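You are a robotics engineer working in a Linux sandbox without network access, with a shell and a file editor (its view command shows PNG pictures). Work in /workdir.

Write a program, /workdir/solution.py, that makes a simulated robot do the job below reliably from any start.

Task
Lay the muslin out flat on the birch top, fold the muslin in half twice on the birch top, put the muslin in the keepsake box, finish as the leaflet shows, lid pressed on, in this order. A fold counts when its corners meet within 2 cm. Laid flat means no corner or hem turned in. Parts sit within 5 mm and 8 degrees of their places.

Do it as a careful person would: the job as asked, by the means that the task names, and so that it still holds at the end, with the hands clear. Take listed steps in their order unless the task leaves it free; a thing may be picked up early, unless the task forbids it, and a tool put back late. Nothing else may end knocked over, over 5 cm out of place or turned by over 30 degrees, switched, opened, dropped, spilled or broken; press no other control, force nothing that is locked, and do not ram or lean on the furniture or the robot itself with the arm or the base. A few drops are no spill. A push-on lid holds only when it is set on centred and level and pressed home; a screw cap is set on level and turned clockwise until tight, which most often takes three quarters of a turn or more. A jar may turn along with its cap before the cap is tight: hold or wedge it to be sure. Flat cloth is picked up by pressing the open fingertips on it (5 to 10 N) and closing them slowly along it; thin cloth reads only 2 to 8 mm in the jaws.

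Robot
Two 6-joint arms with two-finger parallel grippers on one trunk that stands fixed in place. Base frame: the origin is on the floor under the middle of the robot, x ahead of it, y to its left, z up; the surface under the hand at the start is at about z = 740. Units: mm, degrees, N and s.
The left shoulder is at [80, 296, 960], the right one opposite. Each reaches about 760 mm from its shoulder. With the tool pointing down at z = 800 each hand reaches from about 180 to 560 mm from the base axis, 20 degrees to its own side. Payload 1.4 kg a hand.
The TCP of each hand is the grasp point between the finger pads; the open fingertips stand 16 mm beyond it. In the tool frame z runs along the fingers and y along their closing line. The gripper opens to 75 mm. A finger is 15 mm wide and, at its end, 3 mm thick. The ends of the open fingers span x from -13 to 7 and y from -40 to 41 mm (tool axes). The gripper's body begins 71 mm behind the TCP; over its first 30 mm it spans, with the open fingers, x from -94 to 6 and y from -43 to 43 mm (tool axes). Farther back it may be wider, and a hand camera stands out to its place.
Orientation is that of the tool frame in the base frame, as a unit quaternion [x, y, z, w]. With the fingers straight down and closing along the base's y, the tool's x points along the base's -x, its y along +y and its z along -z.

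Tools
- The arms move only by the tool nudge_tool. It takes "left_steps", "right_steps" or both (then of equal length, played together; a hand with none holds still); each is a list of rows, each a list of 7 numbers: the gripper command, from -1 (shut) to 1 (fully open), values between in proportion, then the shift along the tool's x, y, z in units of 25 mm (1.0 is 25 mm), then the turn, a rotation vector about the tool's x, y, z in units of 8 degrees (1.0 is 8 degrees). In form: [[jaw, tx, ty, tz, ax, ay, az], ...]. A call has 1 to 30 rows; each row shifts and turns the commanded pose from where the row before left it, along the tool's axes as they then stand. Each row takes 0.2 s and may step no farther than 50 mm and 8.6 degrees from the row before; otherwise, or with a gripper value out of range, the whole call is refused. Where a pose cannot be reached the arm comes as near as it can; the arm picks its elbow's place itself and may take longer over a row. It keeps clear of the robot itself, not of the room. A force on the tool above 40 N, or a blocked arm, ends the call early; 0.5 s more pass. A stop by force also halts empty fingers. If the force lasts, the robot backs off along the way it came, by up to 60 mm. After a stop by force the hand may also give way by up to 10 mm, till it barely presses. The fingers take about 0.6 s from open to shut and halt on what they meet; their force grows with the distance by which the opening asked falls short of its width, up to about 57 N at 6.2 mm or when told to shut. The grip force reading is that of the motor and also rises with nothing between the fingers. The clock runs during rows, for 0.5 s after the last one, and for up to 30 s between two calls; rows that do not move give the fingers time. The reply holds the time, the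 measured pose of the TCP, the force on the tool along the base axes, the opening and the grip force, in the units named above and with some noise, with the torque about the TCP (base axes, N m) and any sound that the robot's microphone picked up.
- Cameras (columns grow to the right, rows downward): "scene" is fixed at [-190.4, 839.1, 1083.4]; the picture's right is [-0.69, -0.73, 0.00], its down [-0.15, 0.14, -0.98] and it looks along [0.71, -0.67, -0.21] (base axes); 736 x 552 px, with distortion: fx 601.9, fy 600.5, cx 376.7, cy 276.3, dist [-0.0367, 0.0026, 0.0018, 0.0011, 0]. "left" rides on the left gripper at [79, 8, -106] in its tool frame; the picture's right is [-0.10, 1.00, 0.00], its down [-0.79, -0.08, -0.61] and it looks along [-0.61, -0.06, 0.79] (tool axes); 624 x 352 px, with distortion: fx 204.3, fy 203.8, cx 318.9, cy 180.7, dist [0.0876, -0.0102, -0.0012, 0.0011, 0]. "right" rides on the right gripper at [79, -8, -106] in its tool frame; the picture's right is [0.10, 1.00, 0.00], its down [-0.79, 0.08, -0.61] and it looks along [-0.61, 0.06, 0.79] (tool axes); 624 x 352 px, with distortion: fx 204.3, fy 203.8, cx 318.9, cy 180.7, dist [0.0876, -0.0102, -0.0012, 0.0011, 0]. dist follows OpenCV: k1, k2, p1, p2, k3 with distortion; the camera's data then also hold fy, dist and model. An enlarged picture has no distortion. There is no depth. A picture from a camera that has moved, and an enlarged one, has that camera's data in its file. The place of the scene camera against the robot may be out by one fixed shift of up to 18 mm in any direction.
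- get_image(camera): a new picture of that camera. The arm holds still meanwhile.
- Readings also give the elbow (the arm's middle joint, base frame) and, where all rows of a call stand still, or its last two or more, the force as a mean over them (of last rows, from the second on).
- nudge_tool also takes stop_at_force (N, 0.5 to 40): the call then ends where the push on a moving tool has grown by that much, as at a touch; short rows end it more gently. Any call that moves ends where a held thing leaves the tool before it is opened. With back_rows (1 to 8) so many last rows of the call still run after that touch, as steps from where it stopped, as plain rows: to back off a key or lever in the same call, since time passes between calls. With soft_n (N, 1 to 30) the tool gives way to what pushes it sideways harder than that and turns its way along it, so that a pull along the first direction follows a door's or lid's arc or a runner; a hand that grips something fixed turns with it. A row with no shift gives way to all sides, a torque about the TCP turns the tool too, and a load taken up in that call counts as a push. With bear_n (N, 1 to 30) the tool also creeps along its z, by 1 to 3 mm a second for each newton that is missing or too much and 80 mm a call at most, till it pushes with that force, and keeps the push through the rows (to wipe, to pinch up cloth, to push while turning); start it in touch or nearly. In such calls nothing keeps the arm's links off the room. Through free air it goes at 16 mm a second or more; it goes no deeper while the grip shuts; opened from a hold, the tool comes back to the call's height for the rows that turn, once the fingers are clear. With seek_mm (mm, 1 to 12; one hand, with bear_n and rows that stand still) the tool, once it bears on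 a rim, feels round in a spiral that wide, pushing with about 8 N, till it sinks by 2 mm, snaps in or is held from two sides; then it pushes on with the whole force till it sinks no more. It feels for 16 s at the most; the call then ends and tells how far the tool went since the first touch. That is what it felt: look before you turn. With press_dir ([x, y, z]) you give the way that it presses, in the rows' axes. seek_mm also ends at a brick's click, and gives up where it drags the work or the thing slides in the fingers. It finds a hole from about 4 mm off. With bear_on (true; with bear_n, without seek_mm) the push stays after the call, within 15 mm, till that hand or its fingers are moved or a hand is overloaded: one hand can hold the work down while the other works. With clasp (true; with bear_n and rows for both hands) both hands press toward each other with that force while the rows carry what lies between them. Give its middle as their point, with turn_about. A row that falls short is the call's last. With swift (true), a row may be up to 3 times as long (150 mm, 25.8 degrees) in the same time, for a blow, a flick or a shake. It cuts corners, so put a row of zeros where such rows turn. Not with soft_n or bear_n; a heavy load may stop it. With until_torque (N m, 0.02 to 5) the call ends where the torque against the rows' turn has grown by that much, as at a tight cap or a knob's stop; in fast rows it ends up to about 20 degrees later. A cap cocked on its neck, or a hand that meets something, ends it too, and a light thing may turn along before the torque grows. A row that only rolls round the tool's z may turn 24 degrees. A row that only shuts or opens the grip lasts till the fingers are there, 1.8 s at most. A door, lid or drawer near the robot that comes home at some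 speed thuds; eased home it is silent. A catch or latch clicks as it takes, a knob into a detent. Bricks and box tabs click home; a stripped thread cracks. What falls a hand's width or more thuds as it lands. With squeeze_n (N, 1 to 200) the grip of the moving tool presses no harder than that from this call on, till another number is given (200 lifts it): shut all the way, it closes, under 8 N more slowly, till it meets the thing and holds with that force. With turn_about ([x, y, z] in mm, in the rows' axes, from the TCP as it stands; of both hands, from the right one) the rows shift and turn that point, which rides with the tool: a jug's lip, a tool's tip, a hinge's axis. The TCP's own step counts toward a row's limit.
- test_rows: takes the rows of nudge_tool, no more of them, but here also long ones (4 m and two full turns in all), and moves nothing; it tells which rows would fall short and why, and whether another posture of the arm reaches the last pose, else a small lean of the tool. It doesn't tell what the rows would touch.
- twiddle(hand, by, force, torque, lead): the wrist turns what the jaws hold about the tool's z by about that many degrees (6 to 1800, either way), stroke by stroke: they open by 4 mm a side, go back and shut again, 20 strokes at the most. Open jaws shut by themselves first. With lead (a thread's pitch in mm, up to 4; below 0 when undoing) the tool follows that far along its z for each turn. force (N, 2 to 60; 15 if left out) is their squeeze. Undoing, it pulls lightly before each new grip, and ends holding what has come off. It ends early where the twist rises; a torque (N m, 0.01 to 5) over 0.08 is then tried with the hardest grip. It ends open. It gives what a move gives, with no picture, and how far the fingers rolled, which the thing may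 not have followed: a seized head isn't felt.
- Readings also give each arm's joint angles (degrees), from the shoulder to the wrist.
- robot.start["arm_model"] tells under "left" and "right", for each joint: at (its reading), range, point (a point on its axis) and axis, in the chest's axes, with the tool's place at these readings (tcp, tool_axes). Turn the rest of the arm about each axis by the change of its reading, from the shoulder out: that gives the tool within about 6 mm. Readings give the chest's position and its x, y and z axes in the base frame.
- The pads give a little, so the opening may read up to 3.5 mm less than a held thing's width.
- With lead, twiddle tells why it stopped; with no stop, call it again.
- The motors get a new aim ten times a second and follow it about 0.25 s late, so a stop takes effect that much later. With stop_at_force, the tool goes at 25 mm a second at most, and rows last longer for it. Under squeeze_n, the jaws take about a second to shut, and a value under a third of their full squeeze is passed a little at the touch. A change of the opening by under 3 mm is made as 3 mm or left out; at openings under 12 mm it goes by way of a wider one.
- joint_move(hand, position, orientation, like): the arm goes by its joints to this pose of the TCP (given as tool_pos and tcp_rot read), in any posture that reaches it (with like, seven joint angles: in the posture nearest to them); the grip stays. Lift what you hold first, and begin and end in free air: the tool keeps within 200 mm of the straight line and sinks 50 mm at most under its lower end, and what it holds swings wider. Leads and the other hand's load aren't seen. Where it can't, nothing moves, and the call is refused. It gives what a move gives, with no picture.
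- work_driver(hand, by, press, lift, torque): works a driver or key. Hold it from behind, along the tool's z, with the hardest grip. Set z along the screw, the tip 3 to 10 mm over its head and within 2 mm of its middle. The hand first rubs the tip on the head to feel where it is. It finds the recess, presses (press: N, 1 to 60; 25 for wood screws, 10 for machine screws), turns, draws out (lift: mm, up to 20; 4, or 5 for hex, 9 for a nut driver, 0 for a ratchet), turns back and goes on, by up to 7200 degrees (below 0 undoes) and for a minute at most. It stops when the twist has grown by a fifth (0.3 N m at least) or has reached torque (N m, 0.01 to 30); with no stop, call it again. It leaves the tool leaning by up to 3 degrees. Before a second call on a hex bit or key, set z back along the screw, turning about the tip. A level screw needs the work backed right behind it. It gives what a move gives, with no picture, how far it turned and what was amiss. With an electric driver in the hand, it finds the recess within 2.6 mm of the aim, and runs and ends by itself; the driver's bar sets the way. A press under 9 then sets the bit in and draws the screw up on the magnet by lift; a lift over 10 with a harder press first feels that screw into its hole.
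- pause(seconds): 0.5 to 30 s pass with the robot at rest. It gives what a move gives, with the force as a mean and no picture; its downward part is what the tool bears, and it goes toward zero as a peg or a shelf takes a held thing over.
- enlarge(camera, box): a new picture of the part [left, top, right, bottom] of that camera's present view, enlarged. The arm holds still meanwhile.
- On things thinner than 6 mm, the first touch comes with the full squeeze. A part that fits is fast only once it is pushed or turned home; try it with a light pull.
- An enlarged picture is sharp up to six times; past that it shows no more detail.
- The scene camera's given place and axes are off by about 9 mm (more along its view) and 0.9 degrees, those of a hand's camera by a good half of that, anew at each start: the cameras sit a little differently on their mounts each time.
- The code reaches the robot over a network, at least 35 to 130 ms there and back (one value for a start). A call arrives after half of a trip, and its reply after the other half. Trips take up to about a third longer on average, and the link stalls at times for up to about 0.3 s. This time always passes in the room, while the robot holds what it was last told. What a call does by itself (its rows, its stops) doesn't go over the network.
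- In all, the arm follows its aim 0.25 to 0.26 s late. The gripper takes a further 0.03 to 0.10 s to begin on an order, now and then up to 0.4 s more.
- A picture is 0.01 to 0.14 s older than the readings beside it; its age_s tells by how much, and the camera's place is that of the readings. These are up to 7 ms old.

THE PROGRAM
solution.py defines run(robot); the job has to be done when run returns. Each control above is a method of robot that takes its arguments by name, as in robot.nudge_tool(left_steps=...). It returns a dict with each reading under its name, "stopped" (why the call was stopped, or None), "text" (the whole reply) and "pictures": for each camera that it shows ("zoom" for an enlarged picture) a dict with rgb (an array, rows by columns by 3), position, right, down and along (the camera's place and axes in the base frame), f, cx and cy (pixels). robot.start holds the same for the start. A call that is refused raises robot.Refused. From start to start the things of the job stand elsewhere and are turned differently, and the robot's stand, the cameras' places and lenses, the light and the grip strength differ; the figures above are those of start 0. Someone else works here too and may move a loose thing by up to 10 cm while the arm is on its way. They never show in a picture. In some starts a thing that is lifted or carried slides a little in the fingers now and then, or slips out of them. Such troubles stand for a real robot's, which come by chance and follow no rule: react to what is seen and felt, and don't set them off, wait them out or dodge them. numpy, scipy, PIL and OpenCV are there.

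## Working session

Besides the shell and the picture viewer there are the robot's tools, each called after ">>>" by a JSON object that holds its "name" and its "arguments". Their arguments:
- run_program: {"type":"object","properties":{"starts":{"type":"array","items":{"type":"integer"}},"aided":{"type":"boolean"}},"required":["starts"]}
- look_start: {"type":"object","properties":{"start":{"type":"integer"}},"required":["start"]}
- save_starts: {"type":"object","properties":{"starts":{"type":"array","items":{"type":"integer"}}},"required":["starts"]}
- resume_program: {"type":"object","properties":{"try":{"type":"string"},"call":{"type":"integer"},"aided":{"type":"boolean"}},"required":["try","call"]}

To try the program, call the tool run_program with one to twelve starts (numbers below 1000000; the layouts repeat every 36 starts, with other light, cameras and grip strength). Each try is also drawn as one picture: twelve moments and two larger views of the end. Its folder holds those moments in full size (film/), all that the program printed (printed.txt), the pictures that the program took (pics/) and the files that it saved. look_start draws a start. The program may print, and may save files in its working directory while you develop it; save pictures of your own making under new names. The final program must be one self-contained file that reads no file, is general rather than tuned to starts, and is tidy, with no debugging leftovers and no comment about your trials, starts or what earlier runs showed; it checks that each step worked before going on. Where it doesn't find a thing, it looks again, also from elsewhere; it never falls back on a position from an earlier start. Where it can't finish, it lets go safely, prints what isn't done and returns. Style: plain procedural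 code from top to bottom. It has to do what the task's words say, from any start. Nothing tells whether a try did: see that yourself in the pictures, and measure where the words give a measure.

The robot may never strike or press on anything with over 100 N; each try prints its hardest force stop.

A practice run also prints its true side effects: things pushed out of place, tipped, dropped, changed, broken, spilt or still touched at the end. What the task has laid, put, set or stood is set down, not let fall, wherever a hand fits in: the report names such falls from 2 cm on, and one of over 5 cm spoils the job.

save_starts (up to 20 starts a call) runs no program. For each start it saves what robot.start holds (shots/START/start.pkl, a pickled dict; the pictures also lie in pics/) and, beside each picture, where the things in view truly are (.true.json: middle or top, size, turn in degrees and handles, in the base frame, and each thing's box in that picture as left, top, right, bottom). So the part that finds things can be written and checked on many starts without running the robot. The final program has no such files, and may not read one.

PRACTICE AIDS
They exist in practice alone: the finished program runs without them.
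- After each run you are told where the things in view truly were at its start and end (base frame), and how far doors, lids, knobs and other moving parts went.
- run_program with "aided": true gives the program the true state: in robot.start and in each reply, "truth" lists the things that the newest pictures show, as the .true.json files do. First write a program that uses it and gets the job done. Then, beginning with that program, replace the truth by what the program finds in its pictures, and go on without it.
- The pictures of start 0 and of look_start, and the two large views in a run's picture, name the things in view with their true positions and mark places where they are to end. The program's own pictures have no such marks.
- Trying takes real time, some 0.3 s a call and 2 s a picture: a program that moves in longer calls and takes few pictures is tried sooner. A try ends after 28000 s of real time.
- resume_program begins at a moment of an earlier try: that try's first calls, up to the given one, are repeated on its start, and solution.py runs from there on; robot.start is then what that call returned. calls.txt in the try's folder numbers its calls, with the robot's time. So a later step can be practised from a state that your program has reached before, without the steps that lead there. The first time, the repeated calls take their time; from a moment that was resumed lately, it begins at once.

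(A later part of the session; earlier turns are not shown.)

View /workdir/dev/a.png

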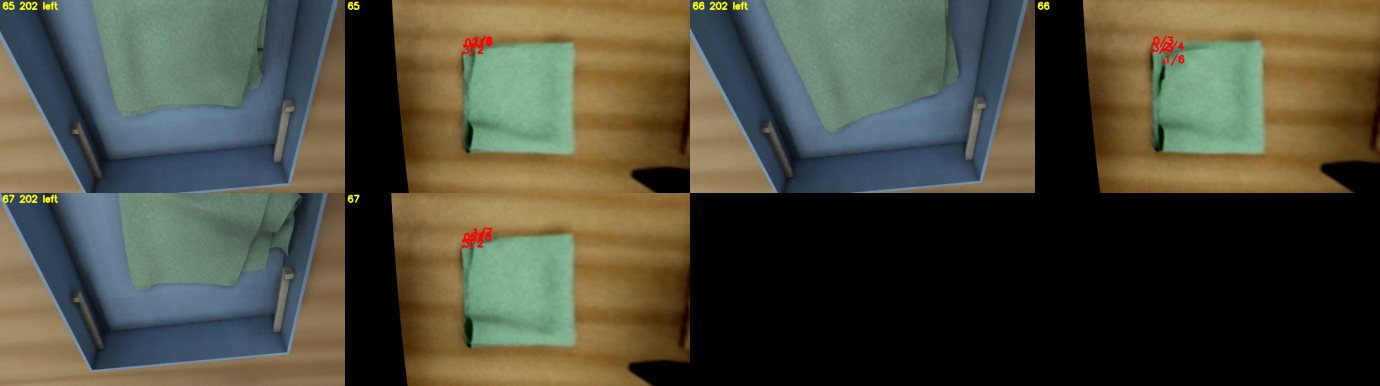

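```bash
cd /workdir; ls dev src; wc -l src/*
```

```text
dev:
a.png
b.png
b.sh
ba.py
ba0.pkl
ba2.py
ba22.pkl
ba26.pkl
ba29.pkl
c1.py
c2.py
c3.py
c4.py
cals.py
dbg.py
design.py
e1.py
e10.py
e11.py
e12.py
e13.py
e14.py
e15.py
e16.py
e17.py
e18.py
e19.py
e2.py
e20.py
e21.py
e22.py
e23.py
e24.py
e25.py
e26.py
e27.py
e28.py
e29.py
e3.py
e30.py
e31.py
e32.py
e33.py
e4.py
e5.py
e6.py
e7.py
e8.py
e9.py
fit0.pkl
fit0.py
fit22.pkl
fit26.pkl
fit29.pkl
kin.py
lib0.py
lib1.py
m_left.png
m_right.png
m_scene.png
mk.sh
mkcal.py
mont.py
off.py
p3_old.py
p3_v3.py
p3_v4.py
q
res.py
sol.py
st1.py
st2.py
st3.py
t1.py
t10.py
t11.py
t12.py
t13.py
t14.py
t15.py
t16.py
t17.py
t18.py
t19.py
t2.py
t3.py
t30.py
t31.py
t4.py
t5.py
t6.py
t7.py
t8.py
t9.py
tab.py
tips.npy
v.py
vall.py
vl2.py
vl3.py
vlook.py
vm.py
vz.py
x0.py
x1.py
x2.py
x3.py
x4.py
x9.py
zooms26.pkl

src:
p1_arm.py
p2_see.py
p3_cloth.py
  285 src/p1_arm.py
  266 src/p2_see.py
  478 src/p3_cloth.py
 1029 total
```

```bash
cd /workdir; cat src/p1_arm.py src/p2_see.py
```

```text
"""Lay out and fold the muslin, pack the keepsake box as the leaflet shows, and press its lid on.

Lengths are in mm and angles in degrees, in the base frame. A pose is (position, rotation matrix).
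"""
import cv2
import numpy as np
from scipy.ndimage import map_coordinates
from scipy.spatial.transform import Rotation

HANDS = ('left', 'right')
SIDE = {'left': 1, 'right': -1}
X, Y, Z = np.eye(3)
TABLE = 740.
FINGERTIP = 16.
JOINT_RANGE = np.array([[-140, 140], [-88, 118], [16, 175], [-88, 88], [-88, 88], [-118, 118.]])
HAND_HULL = np.array([[79, 0, -106], [-94, -43, -71], [-94, 43, -71], [6, -43, -71], [6, 43, -71.]])
TRUNK_FRONT, TRUNK_TOP = 190., 895.

STATE = {}                                          # the robot and its newest readings
AIM = {}                                            # each hand's commanded pose, as the motors read
JAW = {}                                            # each hand's commanded opening
ERROR = {hand: np.zeros(15) for hand in HANDS}      # joint offsets, camera shift and turn, shoulder shift
THINGS = {}                                         # the pose in which each thing was last seen


# ---------------------------------------------------------------- geometry

def turn(vector):
    return cv2.Rodrigues(np.radians(np.asarray(vector, float)))[0]


def turn_vector(rotation):
    return Rotation.from_matrix(rotation).as_rotvec(degrees=True)


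def unit(vector):
    return vector / np.linalg.norm(vector)


def distance(a, b):
    return np.linalg.norm(np.asarray(a)[..., :2] - np.asarray(b)[..., :2], axis=-1)


def bearing(vector):
    return np.degrees(np.arctan2(vector[1], vector[0]))


def heading(yaw):
    return turn(yaw * Z)[:, 0]


def wrap(angle, period=360):
    return (angle + period / 2) % period - period / 2


def at_height(point, z):
    return np.array([point[0], point[1], z], float)


def placed(points, pose):
    return np.asarray(points) @ pose[1].T + pose[0]


def downward(yaw=0., pitch=0., roll=0.):
    """A tool that points down, faces along yaw, and has its fingertips swung forward by pitch."""
    return turn(yaw * Z) @ turn(-pitch * Y) @ turn(roll * X) @ np.diag([-1., 1., -1.])


# ---------------------------------------------------------------- kinematics

def shoulder(hand):
    return np.array([60., 300. * SIDE[hand], 960.])


def azimuth(hand, point):
    return bearing(np.asarray(point)[:2] - shoulder(hand)[:2])


def tool_pose(hand, q):
    rotation = turn(q[0] * Z)
    position = shoulder(hand) + rotation @ [20, 0, 0]
    for angle, link in zip(q[1:4], ([0, 0, 264.2], [-59.8, 0, 245], [0, 0, 73.8])):
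        rotation = rotation @ turn(angle * Y)
        position = position + rotation @ link
    rotation = rotation @ turn(q[4] * X) @ turn(q[5] * Z)
    return position + rotation @ [44.1, 0, 166.6], rotation


def joints(hand, pose):
    """The joint angles for a pose; beyond the arm's length, those of the stretched arm."""
    position, rotation = pose
    wrist = position - rotation @ [44.1, 0, 166.6] - shoulder(hand)
    swing = bearing(wrist)
    local = turn(-swing * Z) @ rotation
    side = np.degrees(np.arcsin(-local[1, 2]))
    pitch = np.degrees(np.arctan2(local[0, 2], local[2, 2])) % 360
    roll = bearing((turn(-side * X) @ turn(-pitch * Y) @ local)[:, 0])
    out = np.hypot(*wrist[:2]) - 20 - 73.8 * np.sin(np.radians(pitch))
    up = wrist[2] - 73.8 * np.cos(np.radians(pitch))
    bend = np.arccos(np.clip((out ** 2 + up ** 2 - 264.2 ** 2 - 252.2 ** 2) / (2 * 264.2 * 252.2), -1, 1))
    upper = np.degrees(np.arctan2(out, up) - np.arctan2(252.2 * np.sin(bend), 264.2 + 252.2 * np.cos(bend)))
    elbow = np.degrees(bend) + 13.72
    return np.array([swing, upper, elbow, pitch - upper - elbow, side, roll])


def slack(q, error):
    """How far the joints truly stand from their readings: fixed offsets and the elbow's sag."""
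    return error[:6] + [0, 0, .55 * np.sin(np.radians(q[1] + q[2] - 14)), 0, 0, 0]


def true_pose(hand, q, error=None):
    error = ERROR[hand] if error is None else error
    position, rotation = tool_pose(hand, q + slack(q, error))
    return position + error[12:], rotation


def read_joints(hand, pose):
    q = joints(hand, (pose[0] - ERROR[hand][12:], pose[1]))
    return q - slack(q, ERROR[hand])


def reachable(hand, pose, margin=3.):
    q, hull = read_joints(hand, pose), placed(HAND_HULL, pose)
    return bool(np.all(q > JOINT_RANGE[:, 0] + margin) and np.all(q < JOINT_RANGE[:, 1] - margin) and q[2] > 35
                and np.all((hull[:, 0] > TRUNK_FRONT + margin) | (hull[:, 2] > TRUNK_TOP)))


def leaning(hand, position, rotation):
    """That pose, leant as little as the arm needs to reach it, and drawn toward its resting pose if that is not enough."""
    for part in np.arange(0, 1, .05):
        point, axes = between((np.asarray(position, float), rotation), rest_pose(hand), part)
        for lean in sorted(range(-24, 70, 2), key=abs):
            pose = point, turn(lean * heading(azimuth(hand, point) - 90)) @ axes
            if reachable(hand, pose):
                return pose
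    return rest_pose(hand)


def pitched(hand, ends, yaw, least=0):
    """The pose with the fingers' ends at that point, closing level, and pitched as little as the arm needs."""
    for pitch in range(least, 50, 2):
        rotation = downward(yaw, pitch)
        pose = ends - rotation @ [0, 0, FINGERTIP], rotation
        if reachable(hand, pose, 5) and reachable(hand, (pose[0] + 25 * Z, rotation), 2):
            return pose
    return None


def raised(hand, pose, height):
    return leaning(hand, pose[0] + height * Z, pose[1])


# ---------------------------------------------------------------- motion

def reading(hand):
    reply = STATE['reply']
    return np.array(reply[hand + '_tool_pos'], float), Rotation.from_quat(reply[hand + '_tcp_rot']).as_matrix()


def where(hand):
    return true_pose(hand, joints(hand, reading(hand)))


def aimed(hand):
    return true_pose(hand, joints(hand, AIM[hand]))


def opening(hand):
    return STATE['reply'][hand + '_gripper_width']


def step_count(a, b, step, spin=None):
    angle = np.linalg.norm(turn_vector(a[1].T @ b[1]))
    return max(1, int(np.ceil(max(np.linalg.norm(b[0] - a[0]) / step, angle / (spin or min(7.5, step / 4 + 2))))))


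def between(a, b, part):
    return a[0] + (b[0] - a[0]) * part, a[1] @ turn(turn_vector(a[1].T @ b[1]) * part)


def route(hand, a, b, step=40., count=None):
    """Poses along the straight line from a to b; by way of the joints where that is out of reach."""
    count = count or step_count(a, b, step)
    path = [between(a, b, (i + 1) / count) for i in range(count)]
    if all(reachable(hand, pose, .5) for pose in path[:-1]):
        return path
    first, last = read_joints(hand, a), read_joints(hand, b)
    while True:
        path = [true_pose(hand, first + (last - first) * (i + 1) / count) for i in range(count)]
        if all(step_count(u, v, step) == 1 for u, v in zip([a] + path, path)):
            return path
        count += 1


def rows_for(paths, jaw):
    """The rows that take the hands along their paths; long steps are split, and AIM and JAW follow."""
    rows = {hand: [] for hand in paths}
    JAW.update({} if jaw is None else dict.fromkeys(paths, float(jaw)))
    for i in range(max(len(path) for path in paths.values())):
        legs = {hand: (AIM[hand], tool_pose(hand, read_joints(hand, path[min(i, len(path) - 1)])))
                for hand, path in paths.items()}
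        count = max(step_count(*leg, 48, 8.3) for leg in legs.values())
        for hand, leg in legs.items():
            for part in np.arange(1, count + 1) / count:
                (position, rotation), AIM[hand] = AIM[hand], between(*leg, part)
                step = np.r_[rotation.T @ (AIM[hand][0] - position) / 25, turn_vector(rotation.T @ AIM[hand][1]) / 8]
                rows[hand].append([JAW[hand] / 37.5 - 1] + np.round(step, 6).tolist())
    return rows


def play(paths, jaw=None, rest=0, **options):
    """Runs the hands along paths of true poses. False if they were stopped on the way."""
    rows = rows_for({hand: path + path[-1:] * rest for hand, path in paths.items()}, jaw)
    for first in range(0, max(map(len, rows.values())), 30):
        steps = {hand + '_steps': rows[hand][first:first + 30] for hand in paths}
        reply = STATE['reply'] = STATE['robot'].nudge_tool(**steps, **options)
        if reply['stopped'] or 'as far as' in reply['text']:
            for hand in paths:
                AIM[hand] = reading(hand)
                if not reply['stopped']:
                    renew_aim(hand)
            return False
    return True


def renew_aim(hand):
    """Gives the robot the hand's aim outright, after rows that it could not follow to their end."""
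    try:
        STATE['reply'] = STATE['robot'].joint_move(hand=hand, position=AIM[hand][0].tolist(),
                                                   orientation=Rotation.from_matrix(AIM[hand][1]).as_quat().tolist())
    except STATE['robot'].Refused:
        pass


def move(hand, *poses, step=40., jaw=None, rest=0, **options):
    path = [aimed(hand)]
    for pose in poses:
        path += route(hand, path[-1], pose, step)
    return play({hand: path[1:]}, jaw, rest, **options)


def shift(hand, offset, **options):
    position, rotation = aimed(hand)
    return move(hand, leaning(hand, position + offset, rotation), **options)


def move_both(poses, step=40., jaw=None, rest=0, count=None, **options):
    count = count or max(step_count(aimed(hand), pose, step) for hand, pose in poses.items())
    paths = {hand: route(hand, aimed(hand), pose, step, count) for hand, pose in poses.items()}
    return play(paths, jaw, rest, **options)


def corrected(hand, pose, gain=.85):
    """The hand's aim, moved on by what the hand still lacks of that pose."""
    (position, rotation), aim = where(hand), aimed(hand)
    return aim[0] + gain * (pose[0] - position), turn(gain * turn_vector(pose[1] @ rotation.T)) @ aim[1]


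def home_in(poses, tolerance=2.5, rounds=3):
    for _ in range(rounds):
        off = {hand: pose for hand, pose in poses.items() if np.linalg.norm(pose[0] - where(hand)[0]) > tolerance}
        if not off:
            return
        move_both({hand: corrected(hand, pose) for hand, pose in off.items()}, step=15)


def grip(hands, *widths, **options):
    """Sets the fingers to these openings in turn, with the arms at rest."""
    rows = [[width / 37.5 - 1, 0, 0, 0, 0, 0, 0] for width in widths]
    STATE['reply'] = STATE['robot'].nudge_tool(**{hand + '_steps': rows for hand in hands}, **options)
    JAW.update(dict.fromkeys(hands, float(widths[-1])))


def steady(*hands):
    """A dying wiggle of all joints, which works off their friction so that the hands come to their aims."""
    swings = np.outer([1, 1, -.9, -.9, .7, .7, -.5, -.5, .3, .3, -.15, 0], [.7, 1, -1, 1, 1, 1])
    play({hand: [true_pose(hand, joints(hand, AIM[hand]) + swing) for swing in swings] for hand in hands})


def rest_pose(hand):
    return np.array([280., 300. * SIDE[hand], 980.]), downward()


def park(hand, **options):
    move(hand, leaning(hand, *rest_pose(hand)), **options)


# ---------------------------------------------------------------- pictures

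BALANCE = {}                                        # colour gains that give the wood one hue in both cameras
MOUNT = {}                                          # each camera's given pose in its tool's axes


def balance_colours(hand, rgb):
    pixels = cv2.blur(rgb.astype(np.float32), (3, 3)).reshape(-1, 3) + 4
    red, blue = np.log(pixels[:, 0] / pixels[:, 1]), np.log(pixels[:, 2] / pixels[:, 1])
    warm = (pixels[:, 0] > 70) & (red > .1) & (blue < -.2)
    warm &= blue < np.median(blue[warm])
    gains = np.exp([.17 - np.median(red[warm]), 0, -.33 - np.median(blue[warm])])
    BALANCE[hand] = (gains / np.median(pixels[warm, 1])).astype(np.float32)


def as_view(hand, shot):
    position, rotation = reading(hand)
    axes = np.array([shot['right'], shot['down'], shot['along']]).T
    return {'hand': hand, 'rgb': shot['rgb'] * BALANCE[hand], 'joints': joints(hand, reading(hand)),
            'mount': (rotation.T @ (shot['position'] - position), rotation.T @ axes),
            'focal': np.array([shot['f'], shot.get('fy', shot['f'])]), 'centre': np.array([shot['cx'], shot['cy']]),
            'dist': np.array(shot.get('dist', np.zeros(5)), float)}


def picture(hand):
    return as_view(hand, STATE['robot'].get_image(camera=hand)['pictures'][hand])


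def camera(view, error=None, play_in_joints=0):
    error = ERROR[view['hand']] if error is None else error
    position, rotation = true_pose(view['hand'], view['joints'] + play_in_joints, error)
    return position + rotation @ (view['mount'][0] + error[6:9]), rotation @ view['mount'][1] @ turn(error[9:12])


def project(view, points, eye=None):
    """Where points show in the picture; far outside it for those that the lens does not take in."""
    position, rotation = eye or camera(view)
    local = (points - position) @ rotation
    u, v = np.moveaxis(local[..., :2] / np.maximum(local[..., 2:], 1e-3), -1, 0)
    k1, k2, p1, p2, k3 = view['dist']
    r = np.minimum(u * u + v * v, 6)
    gain = 1 + r * (k1 + r * (k2 + r * k3))
    bent = [u * gain + 2 * p1 * u * v + p2 * (r + 2 * u * u), v * gain + p1 * (r + 2 * v * v) + 2 * p2 * u * v]
    return np.stack(bent, -1) * view['focal'] + view['centre']


def sample(image, pixels, outside=0.):
    return map_coordinates(image, [pixels[..., 1], pixels[..., 0]], order=1, cval=outside, output=float)


def colour(view, name):
    """A map of the picture that is positive where it shows that colour."""
    if name not in view:
        r, g, b = np.moveaxis(cv2.GaussianBlur(view['rgb'], (0, 0), .7) + .03, -1, 0)
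        red, blue = np.log(r / g), np.log(b / g)
        view[name] = {
            'dark': lambda: .36 - np.maximum(np.maximum(r, g), b),
            'blue': lambda: np.minimum(blue - red - .12, blue + .02),
            'green': lambda: np.minimum(-red - .04, .04 - blue),
            'red': lambda: red - blue / 2 - .62,
            'pink': lambda: np.minimum(red - .28, blue + .08),
            'wood': lambda: np.minimum(np.minimum(red - .03, .4 - red), -blue - .14),
            'white': lambda: .16 - np.hypot(red - .01, blue + .02),
        }[name]()
        if name != 'dark':
            view[name] = np.minimum(view[name], .1 - colour(view, 'dark'))
    return view[name]


def ground(middle, size, z, step):
    """A level grid of points about middle; its rows go along x and its columns along y."""
    spans = [middle[i] + np.arange(-size[i] / 2, size[i] / 2 + step / 2, step) for i in range(2)]
    xs, ys = np.meshgrid(*spans, indexing='ij')
    return np.dstack([xs, ys, np.full_like(xs, z)])


# ---------------------------------------------------------------- fitting shapes to outlines

def cuboid(size, bottom=0., spacing=6.):
    """Points on a cuboid's edges, each with the edge's direction and the normals of its two faces."""
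    low, high = np.array([[-size[0] / 2, -size[1] / 2, bottom], [size[0] / 2, size[1] / 2, bottom + size[2]]])
    axes, edges = np.eye(3), []
    for along, a, b in ((0, 1, 2), (1, 0, 2), (2, 0, 1)):
        for sign_a, sign_b in ((-1, -1), (-1, 1), (1, -1), (1, 1)):
            corner = np.where(axes[a] * sign_a + axes[b] * sign_b > 0, high, low)
            for run in np.arange(spacing / 2, size[along] - 1, spacing):
                edges.append([corner + axes[along] * run, axes[along], axes[a] * sign_a, axes[b] * sign_b])
    return np.array(edges)


BOX_SIZE, LID_SIZE = (208., 208., 70.), (216., 216., 20.)
BOX_EDGES, LID_EDGES = cuboid(BOX_SIZE), cuboid(LID_SIZE)


def outline(view, edges, pose, eye):
    """Those edge points that bound the shape in this view: the points, their pixels and outward normals."""
    points = placed(edges[:, 0], pose)
    along, face_a, face_b = (edges[:, i] @ pose[1].T for i in (1, 2, 3))
    pixels = project(view, points, eye)
    keep = np.sum((eye[0] - points) * face_a, 1) * np.sum((eye[0] - points) * face_b, 1) < 0
    keep &= np.all((pixels > 4) & (pixels < np.array(view['rgb'].shape[1::-1]) - 5), 1)
    points, pixels = points[keep], pixels[keep]
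    normals = (project(view, points + along[keep], eye) - pixels)[:, ::-1] * [1, -1]
    outward = project(view, points + (face_a + face_b)[keep], eye) - pixels
    normals *= (np.sign(np.sum(normals * outward, 1)) / np.linalg.norm(normals, axis=1))[:, None]
    return edges[keep, 0], pixels, normals


def borders(view, expected, inner, outer, weights, reach):
    """Moves each outline point along its normal to where the inner colour meets an outer one."""
    points, pixels, normals = expected
    offsets = np.arange(-reach - 2.5, reach + 2.6, .5)
    line = pixels[:, None] + offsets[:, None] * normals[:, None]
    level = sample(view['rgb'] @ np.float32(weights), line)
    fall = level[:, 3:-7] - level[:, 7:-3]
    beyond = np.max([sample(colour(view, name), line) for name in outer], 0)
    valid = (sample(colour(view, inner), line)[:, :-10] > 0) & (beyond[:, 10:] > 0) & (fall > .05)
    offsets, rows = offsets[5:-5], np.arange(len(points))[:, None]
    best = np.argmax(fall * valid * (1 - .4 * abs(offsets) / reach), 1)[:, None]
    near = np.clip(best + np.arange(-2, 3), 0, len(offsets) - 1)
    share = np.maximum(fall[rows, near] - fall[rows, best] / 2, 1e-9)
    found = pixels + normals * (np.sum(offsets[near] * share, 1) / share.sum(1))[:, None]
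    keep = valid[rows, best].ravel()
    return points[keep], found[keep], normals[keep]


def blue_borders(view, edges, pose, eye, reach):
    return borders(view, outline(view, edges, pose, eye), 'blue', ('wood', 'white'), (-1, 0, 1), reach)


def gaps(view, seen, pose, eye):
    points, pixels, normals = seen
    return np.sum((project(view, placed(points, pose), eye) - pixels) * normals, 1)


def improve(misfit, x, scale):
    """One least-squares step. misfit gives gaps, of which the wide ones count less, and doubts in units of one."""
    gap, doubt = misfit(x)
    errors = np.r_[gap, doubt]
    slopes = np.array([np.concatenate(misfit(x + nudge)) - errors for nudge in np.eye(len(x)) * 1e-3]) / 1e-3
    weights = np.r_[.3 / (scale ** 2 + gap ** 2), np.ones(len(doubt))]
    return x - np.linalg.solve((slopes * weights) @ slopes.T, slopes @ (weights * errors))


def nudged(pose, change):
    return pose[0] + change[:3], turn(change[3:6]) @ pose[1]


# ---------------------------------------------------------------- calibration

CALIBRATION_POSES = {                               # x, y, z, yaw, pitch, roll
    'left': [(290, 340, 990, -60, 30, 0), (290, 200, 1020, -80, -10, 20), (310, 280, 890, -80, 0, 30),
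             (310, 120, 890, -60, 10, 30), (290, -30, 960, 20, -15, -10), (300, 70, 890, 40, -10, -30),
             (310, 340, 920, 70, -20, -30)],
    'right': [(290, -170, 890, -60, -20, 20), (300, 10, 890, -30, 0, -10), (320, 0, 950, 0, 10, 0),
              (380, -10, 960, 30, 10, 10), (300, -90, 900, 70, 30, -20), (260, -270, 970, 80, 20, 0),
              (290, -300, 900, 30, 20, 20)]}
FINGER_ENDS = np.array([[5.3, -39.8, FINGERTIP], [5.3, 39.8, FINGERTIP]])


def square_matches(view, grid, step):
    """For each yaw and place on the grid, how well a blue square of the lid's size fits the view there."""
    pixels = project(view, grid)
    evidence = np.float32(sample(colour(view, 'blue'), pixels) > 0) - (sample(colour(view, 'wood'), pixels) > 0)
    local = ground((0, 0), (360, 360), 0, step)
    matches = []
    for yaw in range(0, 90, 5):
        size = np.max(abs(local @ turn(yaw * Z)), -1)
        pattern = np.float32(size < 108) - 1.5 * np.float32((size > 112) & (size < 135))
        matches.append(cv2.filter2D(evidence, -1, pattern / np.sum(size < 108), borderType=cv2.BORDER_CONSTANT))
    return np.array(matches)


def rough_squares(views):
    """Rough poses of the two blue squares on the table: the box, which stands to the left, and the lid."""
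    grid = ground((380, 0), (560, 1160), TABLE + 40, 8.)
    matches = np.array([square_matches(view, grid, 8.) for view in views])
    total, poses = np.maximum(matches.max(1), 0).sum(0), []
    for _ in range(2):
        middle = grid.reshape(-1, 3)[total.argmax()]
        yaw = 5. * np.maximum(matches[:, :, distance(grid, middle) < 50].max(2), 0).sum(0).argmax()
        poses.append((at_height(middle, TABLE), turn(wrap(yaw, 90) * Z)))
        total[distance(grid, middle) < 210] = 0
    return sorted(poses, key=lambda pose: -pose[0][1])


def finger_ends(views):
    """The pixels of the open fingers' ends, which stand still while the background changes."""
    zoom = 4
    level = np.percentile([view['rgb'][..., 0] for view in views], 70, axis=0).astype(np.float32)
    level = cv2.resize(level, None, fx=zoom, fy=zoom, interpolation=cv2.INTER_CUBIC)
    ends = []
    for guess in project(views[0], FINGER_ENDS, views[0]['mount']):
        left, top = ((guess - 30) * zoom).astype(int)
        window = level[top:top + 60 * zoom, left:left + 60 * zoom]
        dark = np.uint8(window < (np.percentile(window, 3) + np.percentile(window, 65)) / 2)
        _, labels, stats, _ = cv2.connectedComponentsWithStats(dark)
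        rows, columns = np.nonzero(labels == 1 + stats[1:, 4].argmax())
        ends.append([columns[rows <= rows.min() + zoom].mean() + left, rows.min() + top])
    return (np.array(ends) + .5) / zoom - .5


def fit_arms(views):
    """Finds both arms' errors, and the poses of box and lid, that explain all views. Gives the worst view's gap."""
    rough = rough_squares(views)
    own = {hand: [view for view in views if view['hand'] == hand] for hand in HANDS}
    ends = {hand: finger_ends(own[hand]) for hand in HANDS}
    arm = [.7, .7, 1, 2.5, 2.5, 2.5, 6, 6, 6, .4, .4, .4, 15, 6, 4]
    backlash = [.2, .08, .08, .15, .15, .15] * len(views)
    spread = np.r_[arm, arm, [50, 50, .7, .01, .01, 15], [50, 50, 6, 2, 2, 15], backlash]
    x = np.zeros(len(spread))

    def unpack(x):
        errors = {'left': x[:15], 'right': x[15:30]}
        eyes = [camera(view, errors[view['hand']], play) for view, play in zip(views, x[42:].reshape(-1, 6))]
        return errors, [nudged(rough[0], x[30:36]), nudged(rough[1], x[36:42])], eyes

    def arm_doubts(hand, error):
        """The fingers' ends show where they are, and the readings are right within millimetres at rest."""
        view, q = own[hand][0], joints(hand, rest_pose(hand))
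        eye = view['mount'][0] + error[6:9], view['mount'][1] @ turn(error[9:12])
        return np.r_[(project(view, FINGER_ENDS, eye) - ends[hand]).ravel() / .6,
                     (true_pose(hand, q, error)[0] - tool_pose(hand, q)[0]) / 4]

    def view_gaps(x):
        _, poses, eyes = unpack(x)
        return [np.concatenate([gaps(view, part, pose, eye) for part, pose in zip(both, poses)])
                for view, both, eye in zip(views, seen, eyes)]

    def misfit(x):
        return np.concatenate(view_gaps(x)), np.r_[x / spread, arm_doubts('left', x[:15]), arm_doubts('right', x[15:30])]

    for reach in (40, 30, 22, 15, 9, 5, 3, 3):
        _, poses, eyes = unpack(x)
        seen = [[blue_borders(view, edges, pose, eye, reach) for edges, pose in zip((BOX_EDGES, LID_EDGES), poses)]
                for view, eye in zip(views, eyes)]
        x = improve(misfit, x, reach / 5)
    errors, (THINGS['box'], THINGS['lid']), _ = unpack(x)
    ERROR.update(errors)
    return max(np.median(abs(gap)) if len(gap) > 15 else np.inf for gap in view_gaps(x))


def calibrate():
    for _ in range(3):
        views = []
        for hand in HANDS:
            ERROR[hand] = np.zeros(15)
            park(hand, jaw=75)
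        for hand in HANDS:
            for pose in CALIBRATION_POSES[hand]:
                move(hand, (np.array(pose[:3], float), downward(*pose[3:])), rest=2)
                views.append(picture(hand))
            park(hand)
        if fit_arms(views) < .5:
            return
    raise RuntimeError('the box and its lid were not found')


def begin(robot):
    STATE.update(robot=robot, reply=robot.start)
    for hand in HANDS:
        AIM[hand], JAW[hand] = reading(hand), 75.
        balance_colours(hand, robot.start['pictures'][hand]['rgb'])
        MOUNT[hand] = as_view(hand, robot.start['pictures'][hand])['mount']
```

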